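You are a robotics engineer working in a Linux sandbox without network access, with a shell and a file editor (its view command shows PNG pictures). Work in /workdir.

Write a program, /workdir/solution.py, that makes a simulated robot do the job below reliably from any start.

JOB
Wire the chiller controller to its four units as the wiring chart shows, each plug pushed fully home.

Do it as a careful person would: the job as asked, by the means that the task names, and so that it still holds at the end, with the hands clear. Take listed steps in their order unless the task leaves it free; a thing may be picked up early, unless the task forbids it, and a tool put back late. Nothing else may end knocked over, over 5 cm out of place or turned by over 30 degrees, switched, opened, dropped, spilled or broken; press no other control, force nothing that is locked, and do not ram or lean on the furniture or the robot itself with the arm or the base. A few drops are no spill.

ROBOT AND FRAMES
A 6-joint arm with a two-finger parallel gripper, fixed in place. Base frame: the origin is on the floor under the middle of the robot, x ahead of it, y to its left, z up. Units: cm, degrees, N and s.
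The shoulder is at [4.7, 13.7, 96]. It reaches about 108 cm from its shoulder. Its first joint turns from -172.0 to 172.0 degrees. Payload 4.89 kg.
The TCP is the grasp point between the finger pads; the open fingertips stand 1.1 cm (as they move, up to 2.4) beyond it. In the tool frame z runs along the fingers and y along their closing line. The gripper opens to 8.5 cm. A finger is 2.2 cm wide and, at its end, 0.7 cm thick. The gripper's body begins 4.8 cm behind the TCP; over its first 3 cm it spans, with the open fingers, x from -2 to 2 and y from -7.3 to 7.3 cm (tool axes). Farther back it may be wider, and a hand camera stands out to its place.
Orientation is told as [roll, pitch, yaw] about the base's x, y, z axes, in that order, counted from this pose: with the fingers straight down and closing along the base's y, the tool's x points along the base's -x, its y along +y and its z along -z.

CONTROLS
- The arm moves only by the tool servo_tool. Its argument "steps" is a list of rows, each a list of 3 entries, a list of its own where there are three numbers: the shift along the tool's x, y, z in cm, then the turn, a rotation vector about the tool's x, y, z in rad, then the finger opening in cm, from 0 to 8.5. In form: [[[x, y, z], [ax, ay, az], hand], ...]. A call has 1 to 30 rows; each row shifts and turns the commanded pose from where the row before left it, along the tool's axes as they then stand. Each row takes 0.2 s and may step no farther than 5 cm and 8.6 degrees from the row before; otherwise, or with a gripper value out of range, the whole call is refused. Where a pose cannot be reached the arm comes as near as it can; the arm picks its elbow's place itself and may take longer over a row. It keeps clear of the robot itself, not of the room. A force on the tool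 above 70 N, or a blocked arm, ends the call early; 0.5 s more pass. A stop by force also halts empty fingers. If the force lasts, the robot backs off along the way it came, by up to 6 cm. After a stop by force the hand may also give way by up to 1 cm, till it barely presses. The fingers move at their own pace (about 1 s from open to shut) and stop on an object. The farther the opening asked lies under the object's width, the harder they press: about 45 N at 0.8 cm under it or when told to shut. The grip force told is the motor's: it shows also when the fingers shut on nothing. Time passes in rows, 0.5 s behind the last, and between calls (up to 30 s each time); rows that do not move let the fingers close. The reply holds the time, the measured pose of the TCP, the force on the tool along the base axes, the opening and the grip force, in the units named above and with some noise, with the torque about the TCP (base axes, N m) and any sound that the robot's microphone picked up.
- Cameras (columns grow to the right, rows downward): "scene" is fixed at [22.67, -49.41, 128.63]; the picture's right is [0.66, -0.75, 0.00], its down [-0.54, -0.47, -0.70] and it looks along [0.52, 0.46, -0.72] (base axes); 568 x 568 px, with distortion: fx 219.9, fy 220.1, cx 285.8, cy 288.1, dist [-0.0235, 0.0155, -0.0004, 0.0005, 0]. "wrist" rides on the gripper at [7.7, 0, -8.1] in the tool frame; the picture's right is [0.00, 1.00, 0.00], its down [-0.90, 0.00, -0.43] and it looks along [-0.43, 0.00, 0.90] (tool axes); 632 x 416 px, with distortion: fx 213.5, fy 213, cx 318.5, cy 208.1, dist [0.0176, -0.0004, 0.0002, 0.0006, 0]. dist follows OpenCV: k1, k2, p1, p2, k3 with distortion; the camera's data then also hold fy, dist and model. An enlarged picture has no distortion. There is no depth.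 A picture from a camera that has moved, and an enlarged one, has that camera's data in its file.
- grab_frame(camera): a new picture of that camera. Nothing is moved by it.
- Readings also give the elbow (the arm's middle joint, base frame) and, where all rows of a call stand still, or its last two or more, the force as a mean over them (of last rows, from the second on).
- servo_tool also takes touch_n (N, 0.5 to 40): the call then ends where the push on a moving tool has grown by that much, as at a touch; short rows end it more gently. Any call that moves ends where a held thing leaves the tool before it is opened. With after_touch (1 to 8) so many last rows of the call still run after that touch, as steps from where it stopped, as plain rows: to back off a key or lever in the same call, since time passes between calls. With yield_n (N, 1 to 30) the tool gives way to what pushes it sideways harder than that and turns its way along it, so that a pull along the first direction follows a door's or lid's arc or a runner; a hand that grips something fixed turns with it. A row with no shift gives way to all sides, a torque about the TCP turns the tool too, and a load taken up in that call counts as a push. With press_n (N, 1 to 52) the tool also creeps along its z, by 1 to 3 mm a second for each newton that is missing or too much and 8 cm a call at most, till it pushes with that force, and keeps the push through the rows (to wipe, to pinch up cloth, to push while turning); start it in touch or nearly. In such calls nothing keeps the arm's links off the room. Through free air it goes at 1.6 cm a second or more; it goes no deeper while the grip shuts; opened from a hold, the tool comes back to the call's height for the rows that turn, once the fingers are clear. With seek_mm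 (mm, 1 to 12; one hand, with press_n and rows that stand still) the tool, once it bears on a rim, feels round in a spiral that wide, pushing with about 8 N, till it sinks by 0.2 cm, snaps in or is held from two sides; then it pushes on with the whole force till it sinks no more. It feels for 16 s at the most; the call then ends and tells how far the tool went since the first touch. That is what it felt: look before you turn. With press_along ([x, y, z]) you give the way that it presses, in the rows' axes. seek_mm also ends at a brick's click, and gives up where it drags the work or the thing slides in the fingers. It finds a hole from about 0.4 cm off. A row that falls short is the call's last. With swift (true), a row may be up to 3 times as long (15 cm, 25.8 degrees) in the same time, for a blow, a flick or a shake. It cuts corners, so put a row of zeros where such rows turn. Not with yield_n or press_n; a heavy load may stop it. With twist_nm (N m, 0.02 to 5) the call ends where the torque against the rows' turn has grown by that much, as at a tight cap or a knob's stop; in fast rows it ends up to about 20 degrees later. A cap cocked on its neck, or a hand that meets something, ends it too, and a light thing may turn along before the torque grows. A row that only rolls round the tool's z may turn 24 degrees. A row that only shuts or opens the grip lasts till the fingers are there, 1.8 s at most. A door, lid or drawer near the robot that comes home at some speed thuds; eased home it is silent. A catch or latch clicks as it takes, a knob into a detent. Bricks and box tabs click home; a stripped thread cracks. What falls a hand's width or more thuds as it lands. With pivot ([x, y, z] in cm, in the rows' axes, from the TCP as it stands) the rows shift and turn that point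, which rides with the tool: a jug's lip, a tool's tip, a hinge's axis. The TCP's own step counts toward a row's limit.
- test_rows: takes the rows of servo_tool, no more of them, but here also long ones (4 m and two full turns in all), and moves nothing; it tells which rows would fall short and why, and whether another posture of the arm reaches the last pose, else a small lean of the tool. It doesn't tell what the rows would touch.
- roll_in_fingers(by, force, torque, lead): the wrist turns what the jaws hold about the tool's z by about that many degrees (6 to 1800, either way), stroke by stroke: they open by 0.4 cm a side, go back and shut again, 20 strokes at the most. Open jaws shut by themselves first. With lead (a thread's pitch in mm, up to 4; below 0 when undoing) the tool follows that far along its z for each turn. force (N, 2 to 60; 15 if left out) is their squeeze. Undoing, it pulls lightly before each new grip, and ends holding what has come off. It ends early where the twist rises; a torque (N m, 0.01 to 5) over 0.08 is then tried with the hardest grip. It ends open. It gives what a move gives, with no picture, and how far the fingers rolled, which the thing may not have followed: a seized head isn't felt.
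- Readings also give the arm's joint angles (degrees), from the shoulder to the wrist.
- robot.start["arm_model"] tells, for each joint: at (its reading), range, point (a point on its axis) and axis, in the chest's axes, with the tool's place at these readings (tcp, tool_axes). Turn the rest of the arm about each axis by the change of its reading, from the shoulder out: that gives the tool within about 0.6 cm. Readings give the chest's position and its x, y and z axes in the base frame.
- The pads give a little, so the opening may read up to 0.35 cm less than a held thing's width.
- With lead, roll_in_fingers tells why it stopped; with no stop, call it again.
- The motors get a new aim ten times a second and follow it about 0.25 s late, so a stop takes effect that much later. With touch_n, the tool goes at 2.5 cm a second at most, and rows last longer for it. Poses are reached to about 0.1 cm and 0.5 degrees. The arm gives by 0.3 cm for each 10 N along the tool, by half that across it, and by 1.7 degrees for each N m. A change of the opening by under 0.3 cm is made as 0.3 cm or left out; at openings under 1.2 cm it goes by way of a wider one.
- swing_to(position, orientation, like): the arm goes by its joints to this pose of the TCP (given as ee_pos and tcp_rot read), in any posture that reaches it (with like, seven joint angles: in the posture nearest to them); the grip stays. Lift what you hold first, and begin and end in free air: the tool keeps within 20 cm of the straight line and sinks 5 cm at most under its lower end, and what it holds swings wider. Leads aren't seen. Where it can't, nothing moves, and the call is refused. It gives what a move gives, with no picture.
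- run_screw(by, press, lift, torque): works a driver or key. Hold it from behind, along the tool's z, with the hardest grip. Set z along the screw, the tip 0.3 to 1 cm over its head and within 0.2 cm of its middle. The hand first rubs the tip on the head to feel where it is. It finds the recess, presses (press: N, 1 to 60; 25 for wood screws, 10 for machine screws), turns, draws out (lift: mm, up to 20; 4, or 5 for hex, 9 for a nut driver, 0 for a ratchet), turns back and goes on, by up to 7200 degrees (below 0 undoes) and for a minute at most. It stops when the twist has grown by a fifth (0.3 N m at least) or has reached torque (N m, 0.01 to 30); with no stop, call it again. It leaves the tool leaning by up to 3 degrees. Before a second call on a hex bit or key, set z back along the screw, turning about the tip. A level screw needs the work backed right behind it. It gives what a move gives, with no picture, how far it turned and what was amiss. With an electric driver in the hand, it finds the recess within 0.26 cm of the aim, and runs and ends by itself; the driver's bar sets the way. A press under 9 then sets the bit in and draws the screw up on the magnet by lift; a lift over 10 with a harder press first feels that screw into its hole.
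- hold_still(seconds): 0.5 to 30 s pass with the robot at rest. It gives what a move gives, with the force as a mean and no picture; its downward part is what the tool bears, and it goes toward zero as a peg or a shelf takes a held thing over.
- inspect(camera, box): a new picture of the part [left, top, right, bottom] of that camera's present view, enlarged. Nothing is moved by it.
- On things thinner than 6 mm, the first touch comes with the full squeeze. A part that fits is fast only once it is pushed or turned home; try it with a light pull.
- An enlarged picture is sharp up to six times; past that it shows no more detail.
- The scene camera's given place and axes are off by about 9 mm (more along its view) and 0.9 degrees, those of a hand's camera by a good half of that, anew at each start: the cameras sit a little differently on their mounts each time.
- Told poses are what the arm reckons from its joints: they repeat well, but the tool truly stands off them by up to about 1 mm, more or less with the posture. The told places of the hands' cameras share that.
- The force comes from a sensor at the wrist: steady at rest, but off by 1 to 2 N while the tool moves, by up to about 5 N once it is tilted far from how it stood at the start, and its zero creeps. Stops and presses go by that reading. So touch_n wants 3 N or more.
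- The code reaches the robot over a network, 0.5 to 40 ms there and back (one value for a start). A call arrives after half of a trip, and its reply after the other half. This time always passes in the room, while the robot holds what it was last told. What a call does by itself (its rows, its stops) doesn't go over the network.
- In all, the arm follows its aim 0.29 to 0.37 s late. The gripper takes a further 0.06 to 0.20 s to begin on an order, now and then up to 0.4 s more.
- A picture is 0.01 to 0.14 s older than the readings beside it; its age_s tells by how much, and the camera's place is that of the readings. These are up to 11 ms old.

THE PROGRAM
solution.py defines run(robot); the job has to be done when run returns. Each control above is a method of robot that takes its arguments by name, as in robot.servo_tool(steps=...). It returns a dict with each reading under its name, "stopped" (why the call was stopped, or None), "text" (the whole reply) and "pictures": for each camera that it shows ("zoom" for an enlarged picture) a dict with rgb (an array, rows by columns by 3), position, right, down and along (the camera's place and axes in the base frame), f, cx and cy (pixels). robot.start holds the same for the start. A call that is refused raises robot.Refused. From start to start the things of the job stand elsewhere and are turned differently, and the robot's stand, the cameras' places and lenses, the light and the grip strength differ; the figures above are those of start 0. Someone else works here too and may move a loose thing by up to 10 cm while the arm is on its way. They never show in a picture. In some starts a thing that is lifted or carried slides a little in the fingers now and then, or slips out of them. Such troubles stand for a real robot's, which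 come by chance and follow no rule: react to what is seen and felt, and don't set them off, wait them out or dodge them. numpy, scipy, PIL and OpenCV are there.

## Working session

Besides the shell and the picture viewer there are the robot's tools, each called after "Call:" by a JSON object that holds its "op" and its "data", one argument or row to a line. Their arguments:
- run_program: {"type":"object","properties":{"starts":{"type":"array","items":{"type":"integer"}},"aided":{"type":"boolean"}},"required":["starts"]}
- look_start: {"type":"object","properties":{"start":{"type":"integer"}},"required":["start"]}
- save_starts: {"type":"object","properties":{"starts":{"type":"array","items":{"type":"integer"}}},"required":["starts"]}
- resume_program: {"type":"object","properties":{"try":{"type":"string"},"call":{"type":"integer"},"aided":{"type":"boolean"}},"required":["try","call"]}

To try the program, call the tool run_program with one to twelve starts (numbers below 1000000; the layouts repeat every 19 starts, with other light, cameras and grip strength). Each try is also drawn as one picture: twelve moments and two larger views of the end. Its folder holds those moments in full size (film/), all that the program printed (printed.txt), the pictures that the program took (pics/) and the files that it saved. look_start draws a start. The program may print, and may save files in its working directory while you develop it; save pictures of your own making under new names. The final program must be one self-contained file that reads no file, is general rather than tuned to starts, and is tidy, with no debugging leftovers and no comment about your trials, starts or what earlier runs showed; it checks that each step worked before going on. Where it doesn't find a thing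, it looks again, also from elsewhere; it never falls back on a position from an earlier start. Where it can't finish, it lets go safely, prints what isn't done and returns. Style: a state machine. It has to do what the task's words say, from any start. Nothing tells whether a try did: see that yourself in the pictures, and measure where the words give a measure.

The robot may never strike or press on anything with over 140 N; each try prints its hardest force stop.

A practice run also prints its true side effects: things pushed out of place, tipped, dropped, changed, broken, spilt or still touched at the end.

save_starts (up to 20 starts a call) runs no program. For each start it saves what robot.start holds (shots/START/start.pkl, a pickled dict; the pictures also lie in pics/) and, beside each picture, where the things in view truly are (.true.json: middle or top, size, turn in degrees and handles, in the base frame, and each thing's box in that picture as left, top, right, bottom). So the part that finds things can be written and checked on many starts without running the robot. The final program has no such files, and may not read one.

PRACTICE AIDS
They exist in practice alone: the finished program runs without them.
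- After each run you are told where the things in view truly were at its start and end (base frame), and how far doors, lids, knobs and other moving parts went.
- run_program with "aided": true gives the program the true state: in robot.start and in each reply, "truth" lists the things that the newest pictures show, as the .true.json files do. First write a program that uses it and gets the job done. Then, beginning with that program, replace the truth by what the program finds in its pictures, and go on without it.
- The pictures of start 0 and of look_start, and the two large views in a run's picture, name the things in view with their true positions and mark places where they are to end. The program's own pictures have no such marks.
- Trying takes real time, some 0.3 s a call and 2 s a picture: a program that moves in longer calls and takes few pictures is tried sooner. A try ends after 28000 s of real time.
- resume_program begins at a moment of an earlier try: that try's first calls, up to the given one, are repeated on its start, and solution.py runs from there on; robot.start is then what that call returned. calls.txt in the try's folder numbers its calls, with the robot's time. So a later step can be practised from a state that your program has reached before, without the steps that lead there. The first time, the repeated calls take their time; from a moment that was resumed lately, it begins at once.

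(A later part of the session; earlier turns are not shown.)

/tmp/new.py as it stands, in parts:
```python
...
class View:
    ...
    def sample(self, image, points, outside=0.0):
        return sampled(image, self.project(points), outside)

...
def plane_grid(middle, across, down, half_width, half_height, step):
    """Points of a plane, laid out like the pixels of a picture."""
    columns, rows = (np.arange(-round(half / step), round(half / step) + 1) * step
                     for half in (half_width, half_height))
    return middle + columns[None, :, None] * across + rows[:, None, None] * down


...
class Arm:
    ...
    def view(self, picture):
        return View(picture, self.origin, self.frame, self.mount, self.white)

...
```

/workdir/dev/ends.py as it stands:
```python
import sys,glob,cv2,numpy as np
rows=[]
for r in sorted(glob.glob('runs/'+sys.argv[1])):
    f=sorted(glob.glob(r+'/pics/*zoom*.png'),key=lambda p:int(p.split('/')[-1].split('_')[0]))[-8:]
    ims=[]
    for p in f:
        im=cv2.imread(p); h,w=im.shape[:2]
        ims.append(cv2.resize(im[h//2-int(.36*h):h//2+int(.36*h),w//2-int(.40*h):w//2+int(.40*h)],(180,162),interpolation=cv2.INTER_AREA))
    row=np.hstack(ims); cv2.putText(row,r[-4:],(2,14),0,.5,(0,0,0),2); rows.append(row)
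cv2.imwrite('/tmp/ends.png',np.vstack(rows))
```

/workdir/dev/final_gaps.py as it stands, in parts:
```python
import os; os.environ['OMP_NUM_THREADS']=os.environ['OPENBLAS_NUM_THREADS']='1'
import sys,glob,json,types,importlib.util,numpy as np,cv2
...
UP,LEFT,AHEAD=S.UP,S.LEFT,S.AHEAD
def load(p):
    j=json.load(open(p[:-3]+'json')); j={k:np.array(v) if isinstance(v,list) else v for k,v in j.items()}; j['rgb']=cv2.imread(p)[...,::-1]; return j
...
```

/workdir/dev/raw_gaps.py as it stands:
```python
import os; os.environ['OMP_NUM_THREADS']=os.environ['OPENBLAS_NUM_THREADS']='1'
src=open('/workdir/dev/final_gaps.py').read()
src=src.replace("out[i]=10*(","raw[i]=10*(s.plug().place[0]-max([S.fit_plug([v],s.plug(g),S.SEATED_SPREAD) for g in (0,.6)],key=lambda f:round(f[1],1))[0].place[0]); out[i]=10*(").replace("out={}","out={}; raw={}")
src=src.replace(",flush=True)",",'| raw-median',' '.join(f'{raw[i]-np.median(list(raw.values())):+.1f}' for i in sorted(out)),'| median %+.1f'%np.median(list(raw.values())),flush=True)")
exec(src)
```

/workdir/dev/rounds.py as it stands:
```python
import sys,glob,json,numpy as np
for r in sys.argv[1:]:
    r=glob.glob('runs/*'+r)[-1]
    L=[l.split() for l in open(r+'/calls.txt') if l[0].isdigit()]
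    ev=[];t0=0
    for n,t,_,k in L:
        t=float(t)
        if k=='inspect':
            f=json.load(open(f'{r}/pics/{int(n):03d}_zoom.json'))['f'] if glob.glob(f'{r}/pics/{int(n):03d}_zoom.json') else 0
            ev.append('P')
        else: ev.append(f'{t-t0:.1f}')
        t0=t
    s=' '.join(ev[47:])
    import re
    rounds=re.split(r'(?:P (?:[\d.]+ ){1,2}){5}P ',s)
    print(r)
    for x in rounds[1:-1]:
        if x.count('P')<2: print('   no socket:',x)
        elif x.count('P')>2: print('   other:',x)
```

```bash
cd /workdir && cat runs/038_*/printed.txt | wc -c; python3 dev/raw_gaps.py '038_*'; python3 dev/ends.py '038_*'; python3 dev/rounds.py start12362 start12363 start12365 start12368 start12369
```

```text
0
038_start12360 mm over flush: +0.0 +0.1 -0.0 +0.2 +0.1 +0.0 +0.2 +0.1 | raw-median +0.2 +0.3 -0.1 -0.2 +0.2 +0.1 -0.4 -0.1 | median +0.2
038_start12361 mm over flush: +0.0 +0.0 -0.1 -0.1 -0.1 -0.0 -0.1 -0.0 | raw-median -0.1 +0.1 -0.1 +0.1 -0.3 -0.2 +0.1 +0.3 | median -0.4
038_start12362 mm over flush: +0.1 -0.0 -0.0 +0.1 +0.1 -0.0 -0.0 +0.1 | raw-median -0.1 -0.1 +0.2 +0.3 -0.1 +0.3 +0.1 -0.1 | median -0.2
038_start12363 mm over flush: +0.1 +0.1 +0.6 +0.2 -0.1 +0.1 +0.2 +0.1 | raw-median -0.0 -0.1 +0.5 -0.0 -0.3 +0.3 +0.0 +0.2 | median +0.1
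038_start12364 mm over flush: +0.1 +0.4 -0.1 +0.0 +0.0 +0.1 +0.0 -0.0 | raw-median +0.0 +0.2 +0.1 -0.0 -0.7 +0.1 -0.6 -0.3 | median +0.1
038_start12365 mm over flush: -0.1 -0.1 +0.1 -0.1 -0.0 +0.1 +0.0 +0.0 | raw-median +0.2 -0.1 +0.1 +0.0 -0.3 +0.1 -0.2 -0.0 | median -0.2
038_start12366 mm over flush: -0.1 -0.1 -0.1 -0.0 +0.0 +0.1 -0.0 -0.1 | raw-median +0.0 -0.1 +0.1 +0.1 -0.0 +0.1 -0.7 -0.3 | median -0.1
038_start12367 mm over flush: -0.0 -0.0 +0.1 +0.1 -0.0 +0.2 +0.2 -0.0 | raw-median -0.0 +0.0 +0.0 -0.2 -0.4 -0.0 +0.3 +0.3 | median +0.1
038_start12368 mm over flush: +0.0 +0.0 +0.1 -0.0 +0.0 +0.2 +0.1 -0.0 | raw-median +0.4 +0.3 +0.0 -0.2 -0.2 +0.0 -0.0 -0.2 | median -0.0
038_start12369 mm over flush: -0.2 -0.1 -0.0 -0.0 +0.0 +0.0 +0.0 +0.0 | raw-median -0.0 -0.0 +0.3 +0.2 -0.1 +0.1 +0.0 -0.1 | median -0.3
runs/038_start12362
   no socket: 2.4 1.9 P 1.9 2.4 1.7 11.4 11.0 11.6 11.4 11.1 8.2 2.2 1.9 7.2 2.5 
   no socket: 2.2 1.9 P 1.9 2.5 1.9 11.0 11.6 1.5 11.3 11.5 11.0 2.5 2.3 1.7 7.2 2.2 
   no socket: 2.1 1.9 P 1.9 2.5 1.9 11.2 1.3 10.3 2.1 1.7 7.2 2.3 
   no socket: 2.2 1.8 1.8 2.5 1.9 11.7 10.7 11.8 11.3 11.1 4.1 2.0 1.7 7.2 2.7 
   no socket: 2.6 1.8 P 1.8 2.5 1.7 11.5 1.3 9.5 2.3 1.5 7.1 2.3 
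   no socket: 2.8 1.8 P 1.8 2.5 1.9 10.9 11.4 11.4 11.2 11.6 1.3 1.9 2.3 1.7 7.2 2.1 
runs/038_start12363
   no socket: 2.1 1.8 P 1.8 2.4 1.8 11.3 11.0 11.8 11.5 11.1 10.1 2.2 1.5 7.1 2.8 
   no socket: 2.0 1.8 P 1.9 2.4 1.8 11.1 11.9 11.3 11.3 11.4 2.9 2.0 1.6 7.1 3.5 
   no socket: 3.8 1.8 1.7 2.4 1.8 11.3 10.8 11.7 11.7 11.3 11.0 2.6 2.2 1.8 7.1 2.8 
   no socket: 2.5 1.8 P 1.8 2.4 1.8 1.6 6.9 2.2 
   no socket: 2.1 1.8 P 1.8 2.4 1.6 7.4 5.0 1.6 1.6 6.5 4.9 
   no socket: 4.1 1.8 P 1.9 2.4 1.9 7.3 1.2 4.1 1.9 1.6 6.9 2.8 
runs/038_start12365
   no socket: 2.1 1.8 P 1.9 2.4 1.9 10.9 11.4 11.6 11.5 11.3 11.0 4.0 2.3 1.4 7.2 2.7 
   no socket: 4.0 1.9 P 1.9 2.7 1.9 11.3 11.4 11.6 11.4 10.2 10.3 2.0 1.7 7.2 3.0 
   no socket: 2.1 1.9 P 1.9 2.5 1.8 11.1 11.6 11.5 11.4 11.1 1.9 2.2 1.5 7.2 3.0 
   no socket: 2.3 1.9 P 1.9 2.6 1.9 11.7 10.6 11.6 11.5 11.1 7.7 2.1 1.4 7.2 2.1 
   no socket: 2.4 1.9 P 1.8 2.5 1.9 11.0 11.3 11.9 11.8 11.7 11.3 11.1 2.2 2.0 1.5 7.2 2.2 
runs/038_start12368
   no socket: 2.3 1.9 P 1.9 2.5 1.9 11.3 11.0 11.9 11.4 11.3 6.2 2.3 1.7 5.5 2.5 
   no socket: 2.3 1.9 P 1.9 2.5 1.7 11.3 11.2 11.7 11.5 11.4 9.0 2.1 1.7 7.1 2.9 
   no socket: 1.8 
   no socket: 2.2 1.9 1.8 2.7 1.7 1.5 1.5 1.5 1.4 1.5 1.9 1.5 1.7 2.3 5.1 2.3 
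runs/038_start12369
   no socket: 2.2 1.9 P 1.9 2.5 2.0 11.2 11.5 11.9 11.7 11.2 10.7 2.1 1.8 7.2 2.5 
   no socket: 2.2 2.0 P 1.9 2.5 2.0 11.4 11.6 11.4 11.5 11.1 2.2 2.4 1.7 7.2 2.3 
   no socket: 2.2 1.9 P 1.9 2.5 1.8 11.4 11.4 11.1 11.3 8.9 2.1 1.5 7.0 3.5 
```

View /tmp/ends.png

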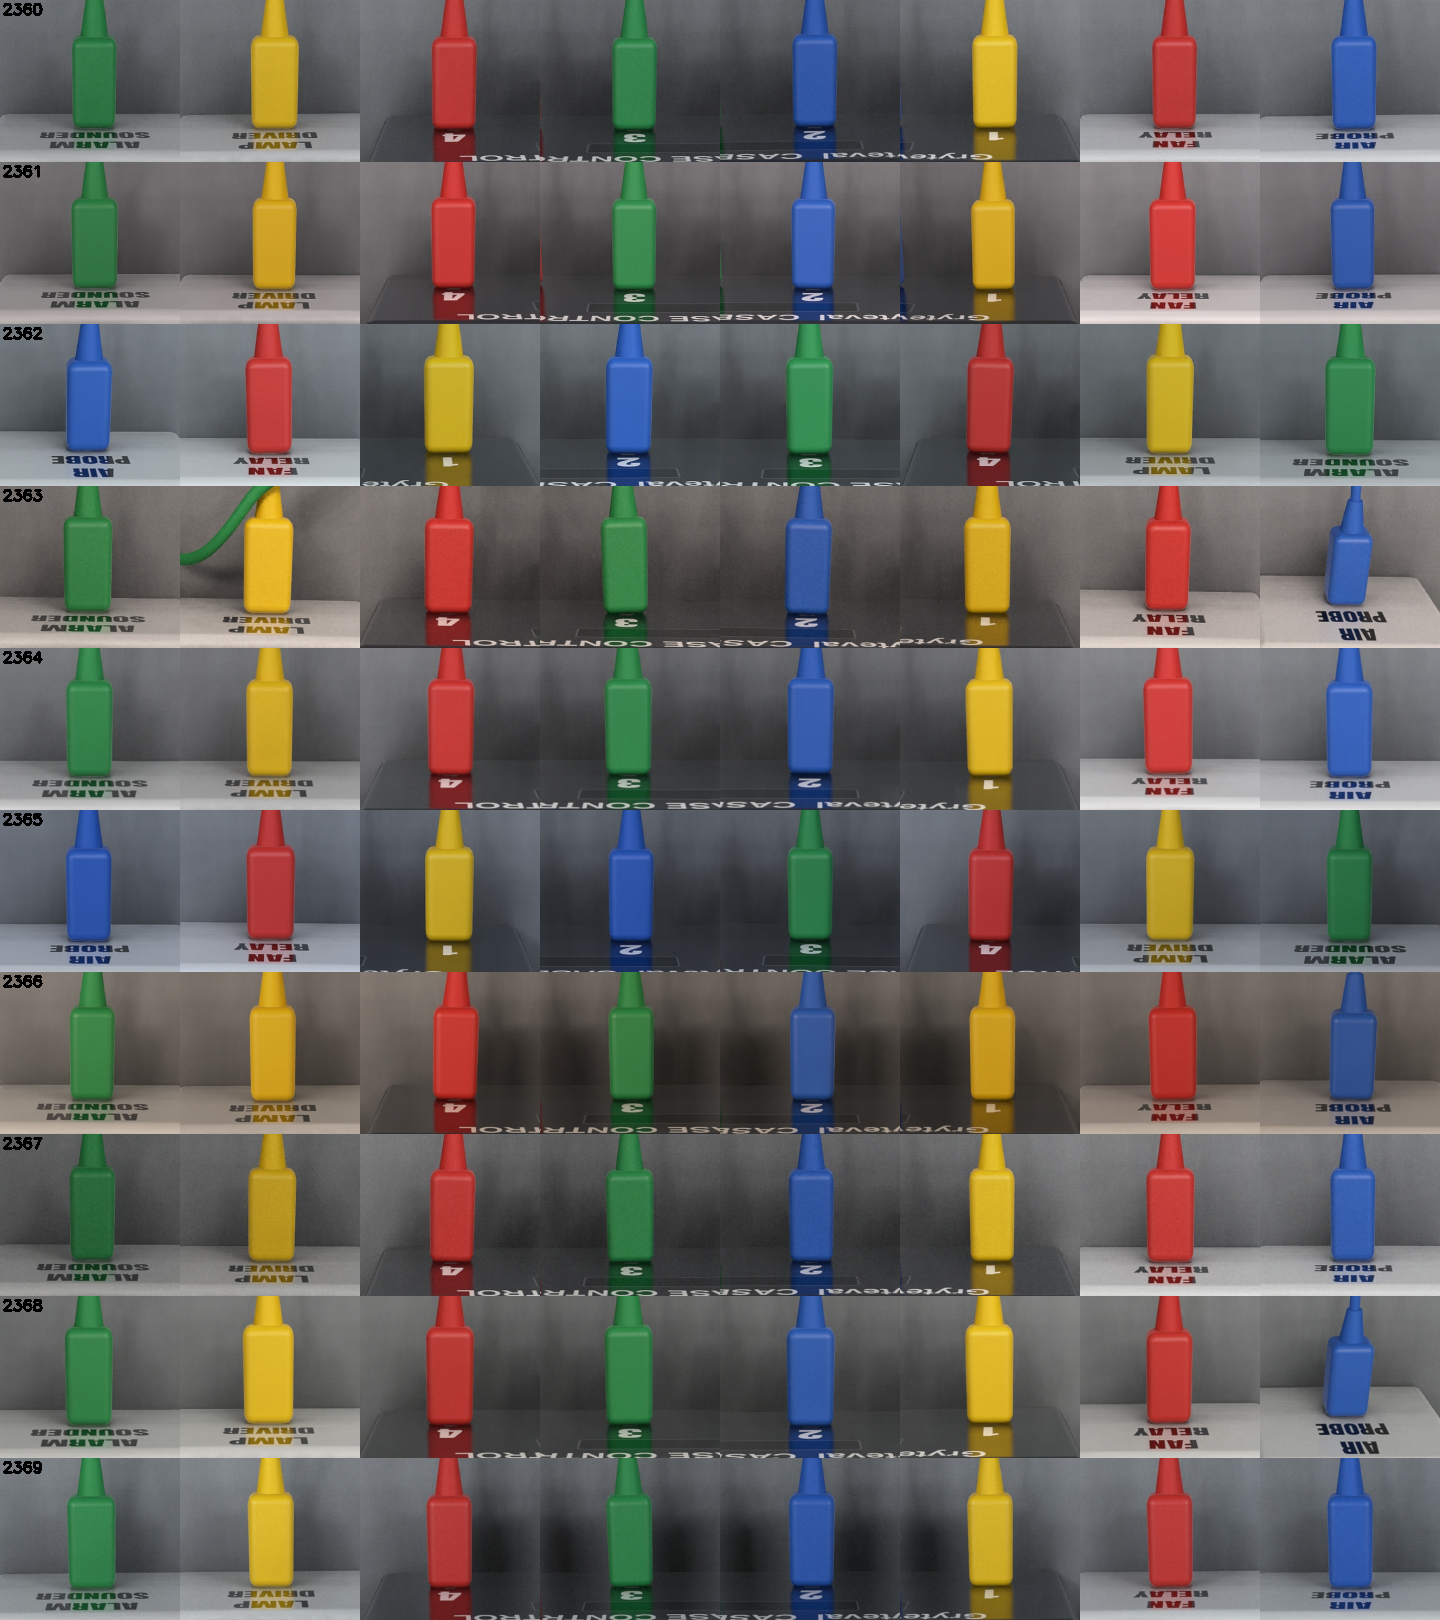

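```bash
cd /workdir && cat > dev/surveys.py <<'EOF'
"""top-down mosaics of an unaided run's surveys"""
import os; os.environ['OMP_NUM_THREADS']=os.environ['OPENBLAS_NUM_THREADS']='1'
src=open('/workdir/dev/final_gaps.py').read().split("    out={}")[0]
exec(src)
V=[(int(p.split('/')[-1].split('_')[0]),w.arm.view(load(p))) for p in Z[22:]]
V=[(n,v) for n,v in V if v.eye[2]>38]
grid=S.plane_grid(np.array([-14.,5,.5]),-LEFT,-AHEAD,48,19,.2); ims=[]
for i in range(0,len(V)-3,4):
    vs=[v for _,v in V[i:i+4]]; near=np.argmin([np.abs(grid[...,1]-v.eye[1]) for v in vs],axis=0)
    L=np.array([v.sample(v.rgb,grid) for v in vs]); im=np.take_along_axis(L,near[None,...,None],0)[0]
    im=np.ascontiguousarray(np.clip(im,0,255).astype(np.uint8)[...,::-1]); cv2.putText(im,f'{i//4}',(4,185),0,.6,(255,255,255),2); ims.append(im)
while len(ims)%4: ims.append(ims[0]*0)
cv2.imwrite(sys.argv[2],np.vstack([np.hstack(ims[i:i+4]) for i in range(0,len(ims),4)]))
EOF
python3 dev/surveys.py 038_start12362 /tmp/s1.png; python3 dev/surveys.py 038_start12363 /tmp/s2.png
```

```text
(no output)
```

View /tmp/s1.png

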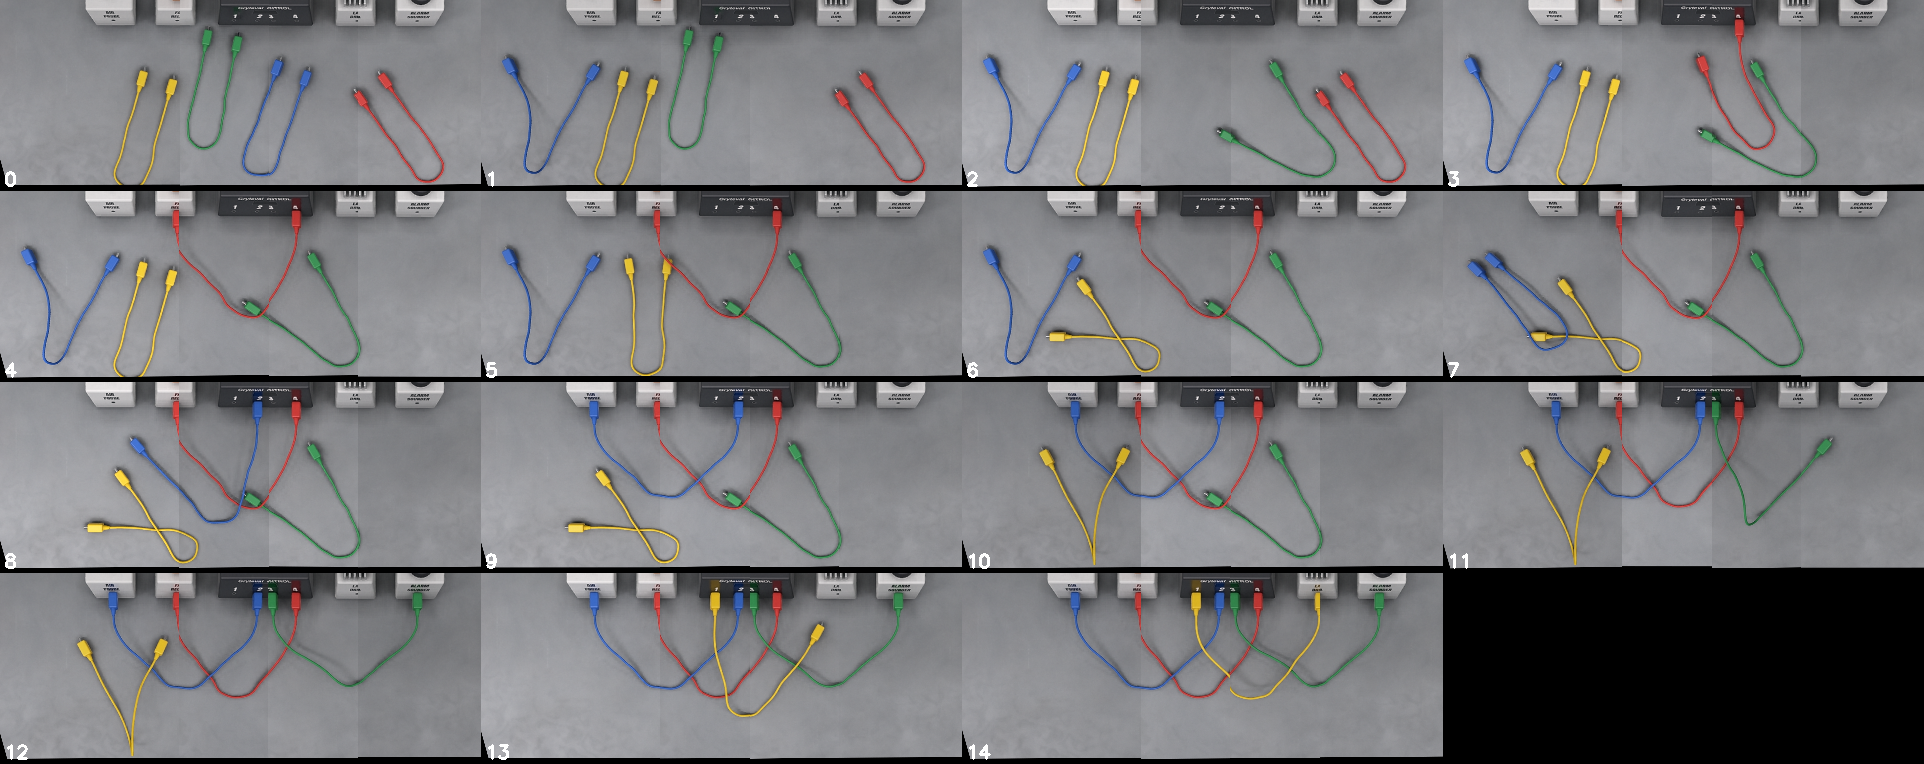

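View /tmp/s2.png

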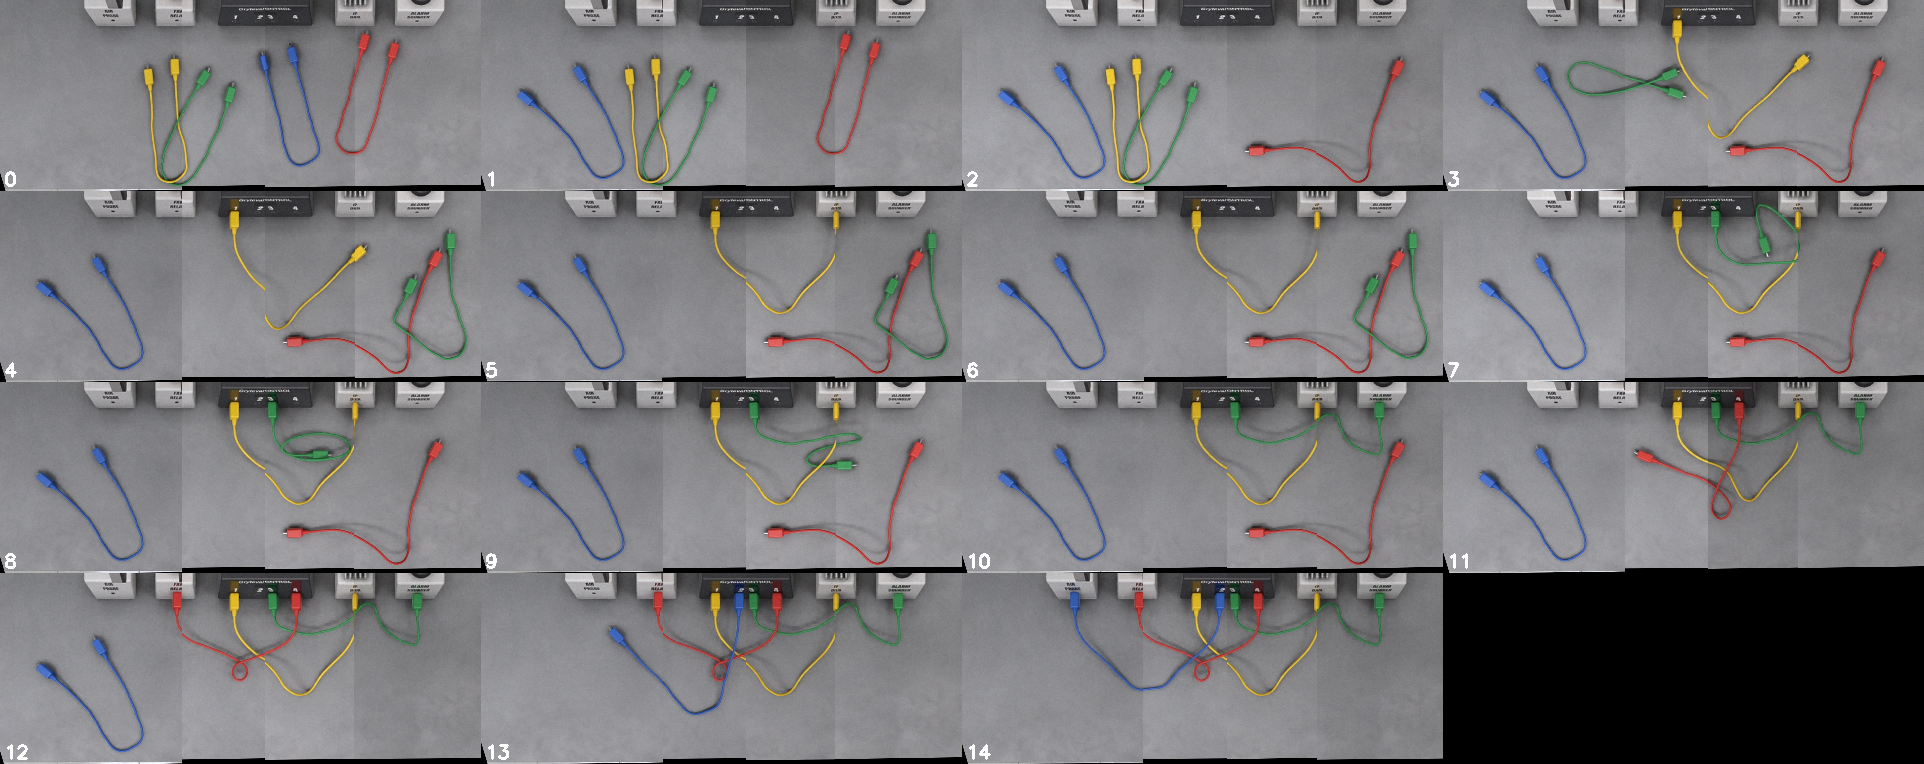

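```bash
cd /workdir && python3 - <<'EOF'
import sys,glob,re; sys.path.insert(0,'dev')
n=0
for r in sorted(glob.glob('runs/0[123]*/log.txt')):
    if r[5:8]<'016': continue
    st=None; L=open(r).read().split('\n')
    for i,l in enumerate(L):
        m=re.match(r'(\d+) (\w+) call (\d+)',l)
        if m: st=m; n+=m[2]=='hoist'
        elif st and st[2] in('hoist','lay_out','carry') and l.startswith('   !') and 'force on the tool' in l:
            print(r[5:-8],st[1],st[2],'call+',int(l.split()[1])-int(st[3]),re.sub(r'the force on the tool','',l)[6:190],'|',next((x.strip() for x in L[i+1:i+5] if x.startswith('   width')),'')[:50])
print(n,'hoists')
EOF
grep -n "" runs/038_start12362/calls.txt | sed -n '1,3p'; ls runs/038_start12362
```

```text
018_start106 57 carry call+ 1 36 stopped in row 10:  changed by as much as was asked; the commanded pose now lies on the row's line, as far along as the tool got None [0.4, 0.0, -1.2] | width 1.6 33.4 F [ 0.19  0.21 -0.95] off [-0.01 -0
019_start114 83 hoist call+ 1 31 stopped in row 18:  changed by as much as was asked; the commanded pose now lies on the row's line, as far along as the tool got None [0.6, -2.1, -2.1] | width 1.6 40.5 F [ 1.94 -0.88 -2.98] off [-0.03 -0
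019_start115 25 hoist call+ 1 23 stopped in row 4:  changed by as much as was asked; the commanded pose now lies on the row's line, as far along as the tool got None [-4.2, 0.5, 2.8] | width 1.6 34.6 F [-1.56 -0.18 -0.34] off [-0.02 -0
027_start163 57 carry call+ 1 41 stopped in row 4:  changed by as much as was asked; the commanded pose now lies on the row's line, as far along as the tool got None [0.3, 0.3, 0.7] | width 1.77 33.7 F [-0.01  0.46  0.73] off [-0.01  
033_start163 26 lay_out call+ 4 26 stopped in row 28:  changed by as much as was asked; the commanded pose now lies on the row's line, as far along as the tool got None [0.7, -0.5, 1.9] | width 1.61 33.9 F [0.58 0.31 1.88] off [0.01 0.01 
033_start163 56 lay_out call+ 4 38 stopped in row 26:  changed by as much as was asked; the commanded pose now lies on the row's line, as far along as the tool got None [0.3, 0.0, 1.5] | width 1.61 33.7 F [0.15 0.26 1.44] off [ 0.01  0.0
571 hoists
1:1 3.2 s servo_tool
2:2 3.2 s grab_frame
3:3 5.2 s servo_tool
calls.txt
film
film.png
pics
printed.txt
solution.py
```

Call:
{"op": "run_program", "data": {
  "starts": [12370,12371,12372,12373,12374,12375,12376,12377,12378,12379]
}}

```text
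start 12370: the program ran to its end; ended at 1045 s after 445 calls; force stops 0; side effects: none; picture: runs/039_start12370/film.png
truly, at the start (base frame, cm): red lead middle [48.7, -38.1, 74.3]; red plug middle [54.1, -50.1, 74.8], turned -169.0 degrees; red plug middle [48.2, -51.2, 74.8], turned -169.0 degrees; blue lead middle [58.6, -27.6, 74.5]; blue plug middle [66.5, -38.1, 74.8], turned -157.0 degrees; blue plug middle [60.9, -40.4, 74.8], turned -151.0 degrees; yellow lead middle [72.6, -20.1, 74.3]; yellow plug middle [85.7, -20.8, 74.8], turned -106.0 degrees; yellow plug middle [84.0, -26.6, 74.8], turned -106.0 degrees; green lead middle [58.8, -25.4, 74.5]; green plug middle [71.9, -24.9, 74.8], turned -101.0 degrees; green plug middle [70.7, -30.6, 74.9], turned -100.0 degrees
truly, at the end (base frame, cm): red lead middle [70.2, -21.3, 75.4]; red plug middle [86.9, -20.5, 77.0], turned -134.0 degrees; red plug middle [69.6, -37.9, 77.0], turned -136.0 degrees; blue lead middle [78.6, -14.4, 76.2]; blue plug middle [75.8, -31.6, 77.0], turned -136.0 degrees; blue plug middle [95.4, -12.0, 77.0], turned 114.0 degrees; yellow lead middle [62.2, -29.4, 75.1]; yellow plug middle [78.8, -28.6, 77.0], turned -134.0 degrees; yellow plug middle [61.5, -45.9, 77.0], turned -136.0 degrees; green lead middle [55.3, -37.6, 75.7]; green plug middle [72.6, -34.8, 77.0], turned -92.0 degrees; cracked impeller middle [129.9, -6.8, 75.4], turned -135.0 degrees

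start 12371: the program ran to its end; ended at 1042 s after 442 calls; force stops 0; side effects: none; picture: runs/039_start12371/film.png
truly, at the start (base frame, cm): red lead middle [40.7, -28.9, 74.3]; red plug middle [45.1, -41.3, 74.8], turned -173.0 degrees; red plug middle [39.1, -41.9, 74.8], turned -174.0 degrees; blue lead middle [44.1, -42.2, 74.3]; blue plug middle [57.3, -42.3, 74.8], turned -105.0 degrees; blue plug middle [55.7, -48.1, 74.8], turned -105.0 degrees; yellow lead middle [66.9, -12.3, 74.3]; yellow plug middle [79.9, -12.8, 74.8], turned -105.0 degrees; yellow plug middle [78.3, -18.6, 74.8], turned -105.0 degrees; green lead middle [58.7, -28.1, 74.3]; green plug middle [68.6, -36.7, 74.8], turned -144.0 degrees; green plug middle [63.7, -40.1, 74.8], turned -144.0 degrees
truly, at the end (base frame, cm): red lead middle [63.2, -28.4, 75.3]; red plug middle [79.9, -27.6, 77.0], turned -135.0 degrees; red plug middle [62.5, -44.9, 77.0], turned -135.0 degrees; blue lead middle [71.0, -21.5, 75.5]; blue plug middle [88.4, -19.1, 77.0], turned -135.0 degrees; blue plug middle [68.7, -38.7, 77.0], turned -135.0 degrees; yellow lead middle [55.4, -37.4, 76.2]; yellow plug middle [71.8, -35.6, 77.0], turned -134.0 degrees; green lead middle [50.2, -46.0, 75.4]; green plug middle [65.6, -41.9, 77.0], turned -134.0 degrees; cracked impeller middle [122.8, -13.9, 75.4], turned -135.0 degrees; wiring chart middle [81.6, -61.1, 87.3], turned -128.0 degrees; scrap tray middle [112.5, 8.4, 75.5], turned -135.0 degrees

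start 12372: the program ran to its end; ended at 1187 s after 488 calls; force stops 0; side effects: none; picture: runs/039_start12372/film.png
truly, at the start (base frame, cm): red lead middle [38.2, -45.8, 74.3]; red plug middle [51.2, -46.6, 74.8], turned -107.0 degrees; red plug middle [49.5, -52.3, 74.8], turned -107.0 degrees; blue lead middle [66.0, -21.4, 74.6]; blue plug middle [74.5, -31.8, 74.9], turned -149.0 degrees; blue plug middle [68.7, -33.8, 74.8], turned -150.0 degrees; yellow lead middle [74.8, -7.8, 74.3]; yellow plug middle [87.3, -11.7, 74.8], turned -120.0 degrees; yellow plug middle [84.3, -16.9, 74.8], turned -120.0 degrees; green lead middle [68.9, -19.7, 74.4]; green plug middle [81.5, -22.9, 74.8], turned -122.0 degrees; green plug middle [78.9, -28.1, 74.8], turned -118.0 degrees
truly, at the end (base frame, cm): red lead middle [73.9, -24.8, 75.1]; red plug middle [90.4, -24.0, 77.0], turned -134.0 degrees; red plug middle [73.1, -41.4, 77.0], turned -136.0 degrees; blue lead middle [81.6, -18.0, 75.5]; blue plug middle [99.0, -15.5, 77.0], turned -135.0 degrees; blue plug middle [79.3, -35.2, 77.0], turned -136.0 degrees; yellow lead middle [65.7, -33.0, 75.3]; yellow plug middle [82.4, -32.1, 77.0], turned -153.0 degrees; yellow plug middle [65.0, -49.5, 77.0], turned -136.0 degrees; green lead middle [60.3, -42.3, 76.6]; green plug middle [76.2, -38.3, 77.0], turned -135.0 degrees; green plug middle [56.5, -57.9, 77.1], turned 45.0 degrees; wiring chart middle [95.4, -52.9, 87.3], turned -138.0 degrees

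start 12373: the program ran to its end; ended at 1023 s after 438 calls; force stops 0; side effects: none; picture: runs/039_start12373/film.png
truly, at the start (base frame, cm): red lead middle [42.6, -27.2, 74.3]; red plug middle [49.0, -38.7, 74.8], turned -164.0 degrees; red plug middle [43.2, -40.3, 74.8], turned -164.0 degrees; blue lead middle [54.5, -24.2, 74.3]; blue plug middle [66.7, -29.0, 74.8], turned -125.0 degrees; blue plug middle [63.3, -33.9, 74.8], turned -125.0 degrees; yellow lead middle [65.0, -0.2, 74.3]; yellow plug middle [77.6, -3.6, 74.8], turned -118.0 degrees; yellow plug middle [74.8, -8.9, 74.8], turned -118.0 degrees; green lead middle [69.2, -11.4, 74.3]; green plug middle [79.9, -19.6, 74.8], turned -149.0 degrees; green plug middle [74.7, -22.7, 74.8], turned -149.0 degrees
truly, at the end (base frame, cm): red lead middle [68.4, -19.4, 75.3]; red plug middle [66.0, -34.3, 77.0], turned -136.0 degrees; red plug middle [83.4, -17.0, 77.0], turned -135.0 degrees; blue lead middle [74.5, -10.9, 75.4]; blue plug middle [91.9, -8.5, 77.0], turned -135.0 degrees; blue plug middle [72.2, -28.1, 77.0], turned -135.0 degrees; yellow lead middle [58.8, -25.8, 75.3]; yellow plug middle [75.3, -25.0, 77.0], turned -134.0 degrees; yellow plug middle [58.0, -42.4, 77.0], turned -135.0 degrees; green lead middle [52.2, -34.3, 76.2]; green plug middle [49.5, -50.9, 77.0], turned -154.0 degrees; green plug middle [69.1, -31.3, 77.0], turned -134.0 degrees; wiring chart middle [87.0, -46.9, 87.3], turned -143.0 degrees; cracked impeller middle [126.3, -3.3, 75.4], turned -135.0 degrees; scrap tray middle [116.0, 19.0, 75.5], turned -135.0 degrees

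start 12374: the program ran to its end; ended at 1061 s after 442 calls; force stops 0; side effects: none; picture: runs/039_start12374/film.png
truly, at the start (base frame, cm): red lead middle [29.2, -44.0, 74.3]; red plug middle [38.7, -53.1, 74.8], turned -147.0 degrees; red plug middle [33.6, -56.3, 74.8], turned -147.0 degrees; blue lead middle [36.0, -34.6, 74.3]; blue plug middle [48.8, -37.3, 74.8], turned -115.0 degrees; blue plug middle [46.3, -42.7, 74.8], turned -115.0 degrees; yellow lead middle [64.3, -17.8, 74.3]; yellow plug middle [77.4, -18.5, 74.8], turned -106.0 degrees; yellow plug middle [75.7, -24.3, 74.8], turned -106.0 degrees; green lead middle [52.4, -20.5, 74.3]; green plug middle [64.3, -25.8, 74.8], turned -127.0 degrees; green plug middle [60.7, -30.6, 74.8], turned -127.0 degrees
truly, at the end (base frame, cm): red lead middle [57.0, -28.4, 76.2]; red plug middle [55.4, -45.0, 77.0], turned -135.0 degrees; red plug middle [72.8, -27.6, 77.0], turned 3.0 degrees; blue lead middle [64.6, -21.6, 76.2]; blue plug middle [61.6, -38.7, 77.0], turned -135.0 degrees; blue plug middle [81.3, -19.1, 77.0], turned 35.0 degrees; yellow lead middle [48.2, -36.4, 75.3]; yellow plug middle [64.7, -35.6, 77.0], turned -135.0 degrees; yellow plug middle [47.3, -53.0, 77.0], turned -135.0 degrees; green lead middle [41.4, -44.8, 76.2]; green plug middle [38.8, -61.5, 77.0], turned -71.0 degrees; green plug middle [58.5, -41.9, 77.0], turned -134.0 degrees; cracked impeller middle [115.7, -13.9, 75.4], turned -135.0 degrees; scrap tray middle [105.4, 8.4, 75.5], turned -135.0 degrees

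start 12375: the program ran to its end; ended at 1055 s after 440 calls; force stops 0; side effects: none; picture: runs/039_start12375/film.png
truly, at the start (base frame, cm): red lead middle [33.7, -53.1, 74.3]; red plug middle [43.0, -62.4, 74.8], turned -148.0 degrees; red plug middle [37.9, -65.5, 74.8], turned -148.0 degrees; blue lead middle [46.3, -44.6, 74.3]; blue plug middle [57.3, -51.7, 74.8], turned -136.0 degrees; blue plug middle [53.0, -55.9, 74.8], turned -136.0 degrees; yellow lead middle [64.2, -22.1, 74.5]; yellow plug middle [77.1, -23.7, 74.8], turned -111.0 degrees; yellow plug middle [75.3, -29.4, 74.9], turned -113.0 degrees; green lead middle [69.4, -25.0, 74.3]; green plug middle [74.4, -37.1, 74.8], turned -172.0 degrees; green plug middle [68.4, -37.9, 74.8], turned -170.0 degrees
truly, at the end (base frame, cm): red lead middle [65.5, -35.5, 76.1]; red plug middle [62.5, -52.0, 77.0], turned -136.0 degrees; red plug middle [79.9, -34.6, 77.0], turned 0.0 degrees; blue lead middle [70.3, -29.3, 76.8]; blue plug middle [88.3, -26.2, 77.0], turned -134.0 degrees; blue plug middle [68.7, -45.8, 77.0], turned -135.0 degrees; yellow lead middle [55.6, -44.3, 76.6]; yellow plug middle [54.4, -60.1, 77.0], turned 138.0 degrees; yellow plug middle [71.8, -42.7, 77.0], turned -134.0 degrees; green lead middle [48.2, -51.4, 75.6]; green plug middle [65.6, -48.9, 77.0], turned 166.0 degrees; green plug middle [45.9, -68.6, 77.0], turned -135.0 degrees; wiring chart middle [81.1, -71.2, 87.3], turned -135.0 degrees

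start 12376: the program ran to its end; ended at 1134 s after 521 calls; force stops 0; side effects: none; picture: runs/039_start12376/film.png
truly, at the start (base frame, cm): red lead middle [34.6, -38.0, 74.3]; red plug middle [46.0, -44.5, 74.8], turned -133.0 degrees; red plug middle [41.9, -48.9, 74.8], turned -133.0 degrees; blue lead middle [55.9, -24.5, 74.4]; blue plug middle [64.2, -34.2, 74.8], turned -159.0 degrees; blue plug middle [58.6, -36.3, 74.8], turned -159.0 degrees; yellow lead middle [75.9, 0.1, 74.3]; yellow plug middle [88.0, -4.9, 74.8], turned -126.0 degrees; yellow plug middle [84.5, -9.8, 74.8], turned -126.0 degrees; green lead middle [49.0, -18.2, 74.3]; green plug middle [61.8, -20.6, 74.8], turned -114.0 degrees; green plug middle [59.4, -26.1, 74.8], turned -114.0 degrees; wiring chart middle [84.8, -51.2, 87.3], turned -139.0 degrees
truly, at the end (base frame, cm): red lead middle [63.1, -21.4, 75.2]; red plug middle [79.9, -20.5, 77.0], turned -134.0 degrees; red plug middle [62.5, -37.9, 77.0], turned -135.0 degrees; blue lead middle [71.2, -14.4, 75.2]; blue plug middle [88.4, -12.0, 77.0], turned -135.0 degrees; blue plug middle [68.7, -31.6, 77.0], turned -136.0 degrees; yellow lead middle [55.5, -29.6, 76.1]; yellow plug middle [54.4, -45.9, 77.0], turned 45.0 degrees; yellow plug middle [71.8, -28.5, 77.0], turned -7.0 degrees; green lead middle [48.5, -37.7, 76.0]; green plug middle [45.9, -54.4, 77.0], turned -81.0 degrees; green plug middle [65.6, -34.8, 77.0], turned -135.0 degrees; wiring chart middle [84.8, -51.2, 87.3], turned -139.0 degrees; cracked impeller middle [122.8, -6.8, 75.4], turned -135.0 degrees; scrap tray middle [112.5, 15.5, 75.5], turned -135.0 degrees

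start 12377: the program ran to its end; ended at 1004 s after 441 calls; force stops 0; side effects: none; picture: runs/039_start12377/film.png
truly, at the start (base frame, cm): red lead middle [31.7, -44.6, 74.3]; red plug middle [43.6, -50.2, 74.8], turned -129.0 degrees; red plug middle [39.8, -54.9, 74.8], turned -129.0 degrees; blue lead middle [53.5, -29.9, 74.3]; blue plug middle [63.4, -38.4, 74.8], turned -144.0 degrees; blue plug middle [58.6, -41.9, 74.8], turned -144.0 degrees; yellow lead middle [68.7, -11.7, 74.3]; yellow plug middle [77.6, -21.3, 74.8], turned -150.0 degrees; yellow plug middle [72.4, -24.3, 74.8], turned -150.0 degrees; green lead middle [64.4, -30.0, 74.3]; green plug middle [75.6, -36.6, 74.8], turned -134.0 degrees; green plug middle [71.4, -40.9, 74.8], turned -134.0 degrees
truly, at the end (base frame, cm): red lead middle [66.6, -32.0, 75.4]; red plug middle [83.4, -31.1, 77.0], turned -135.0 degrees; red plug middle [66.0, -48.5, 77.0], turned -135.0 degrees; blue lead middle [74.6, -25.1, 75.4]; blue plug middle [91.9, -22.6, 77.0], turned -135.0 degrees; blue plug middle [72.3, -42.3, 77.0], turned -167.0 degrees; yellow lead middle [60.7, -41.5, 75.4]; yellow plug middle [58.0, -56.5, 77.0], turned -135.0 degrees; yellow plug middle [75.3, -39.2, 77.0], turned -134.0 degrees; green lead middle [52.2, -48.2, 76.3]; green plug middle [69.1, -45.4, 77.0], turned 46.0 degrees; green plug middle [49.5, -65.0, 77.0], turned -25.0 degrees; wiring chart middle [85.0, -65.0, 87.3], turned -141.0 degrees; cracked impeller middle [126.3, -17.4, 75.4], turned -135.0 degrees

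start 12378: the program ran to its end; ended at 1165 s after 474 calls; force stops 0; side effects: none; picture: runs/039_start12378/film.png
truly, at the start (base frame, cm): red lead middle [30.5, -47.0, 74.3]; red plug middle [42.9, -51.4, 74.8], turned -123.0 degrees; red plug middle [39.6, -56.5, 74.8], turned -123.0 degrees; blue lead middle [48.7, -23.3, 74.3]; blue plug middle [58.8, -31.6, 74.8], turned -143.0 degrees; blue plug middle [54.0, -35.2, 74.8], turned -143.0 degrees; yellow lead middle [79.8, -13.1, 74.3]; yellow plug middle [85.9, -24.7, 74.8], turned -166.0 degrees; yellow plug middle [80.1, -26.2, 74.8], turned -166.0 degrees; green lead middle [69.3, -20.9, 74.3]; green plug middle [76.5, -31.8, 74.8], turned -160.0 degrees; green plug middle [70.9, -33.8, 74.8], turned -160.0 degrees
truly, at the end (base frame, cm): red lead middle [63.3, -28.3, 75.2]; red plug middle [79.9, -27.6, 77.0], turned -135.0 degrees; red plug middle [62.5, -44.9, 77.0], turned -135.0 degrees; blue lead middle [71.5, -21.7, 76.2]; blue plug middle [68.7, -38.7, 77.0], turned -135.0 degrees; blue plug middle [88.4, -19.1, 77.0], turned -42.0 degrees; yellow lead middle [56.8, -38.1, 76.4]; yellow plug middle [71.8, -35.6, 77.0], turned 166.0 degrees; green lead middle [48.8, -44.8, 76.0]; green plug middle [65.6, -41.8, 77.0], turned 46.0 degrees; cracked impeller middle [122.8, -13.8, 75.4], turned -135.0 degrees; wiring chart middle [82.0, -58.6, 87.3], turned -140.0 degrees; scrap tray middle [112.5, 8.4, 75.5], turned -135.0 degrees

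start 12379: the program ran to its end; ended at 1051 s after 463 calls; force stops 0; side effects: none; picture: runs/039_start12379/film.png
truly, at the start (base frame, cm): red lead middle [45.0, -34.0, 74.3]; red plug middle [53.8, -43.7, 74.8], turned -150.0 degrees; red plug middle [48.6, -46.6, 74.8], turned -152.0 degrees; blue lead middle [50.7, -27.7, 74.4]; blue plug middle [64.1, -29.1, 74.8], turned -109.0 degrees; blue plug middle [61.4, -34.4, 74.8], turned -106.0 degrees; yellow lead middle [63.3, 1.8, 74.3]; yellow plug middle [72.5, -7.4, 74.8], turned -148.0 degrees; yellow plug middle [67.4, -10.6, 74.8], turned -148.0 degrees; green lead middle [66.0, -12.9, 74.3]; green plug middle [77.0, -20.8, 74.8], turned -163.0 degrees; green plug middle [71.3, -22.5, 74.8], turned -163.0 degrees
truly, at the end (base frame, cm): red lead middle [63.2, -21.3, 75.2]; red plug middle [79.9, -20.5, 77.0], turned -135.0 degrees; red plug middle [62.5, -37.9, 77.0], turned -135.0 degrees; blue lead middle [71.0, -14.4, 75.5]; blue plug middle [88.4, -12.0, 77.0], turned -135.0 degrees; blue plug middle [68.7, -31.6, 77.0], turned -136.0 degrees; yellow lead middle [55.4, -30.2, 76.2]; yellow plug middle [54.4, -45.9, 77.0], turned -162.0 degrees; yellow plug middle [71.8, -28.6, 77.0], turned -134.0 degrees; green lead middle [49.3, -37.8, 77.0]; green plug middle [65.6, -34.8, 77.0], turned -135.0 degrees; wiring chart middle [86.1, -46.5, 87.3], turned -134.0 degrees; cracked impeller middle [122.8, -6.8, 75.4], turned -135.0 degrees; scrap tray middle [112.5, 15.5, 75.5], turned -135.0 degrees
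```

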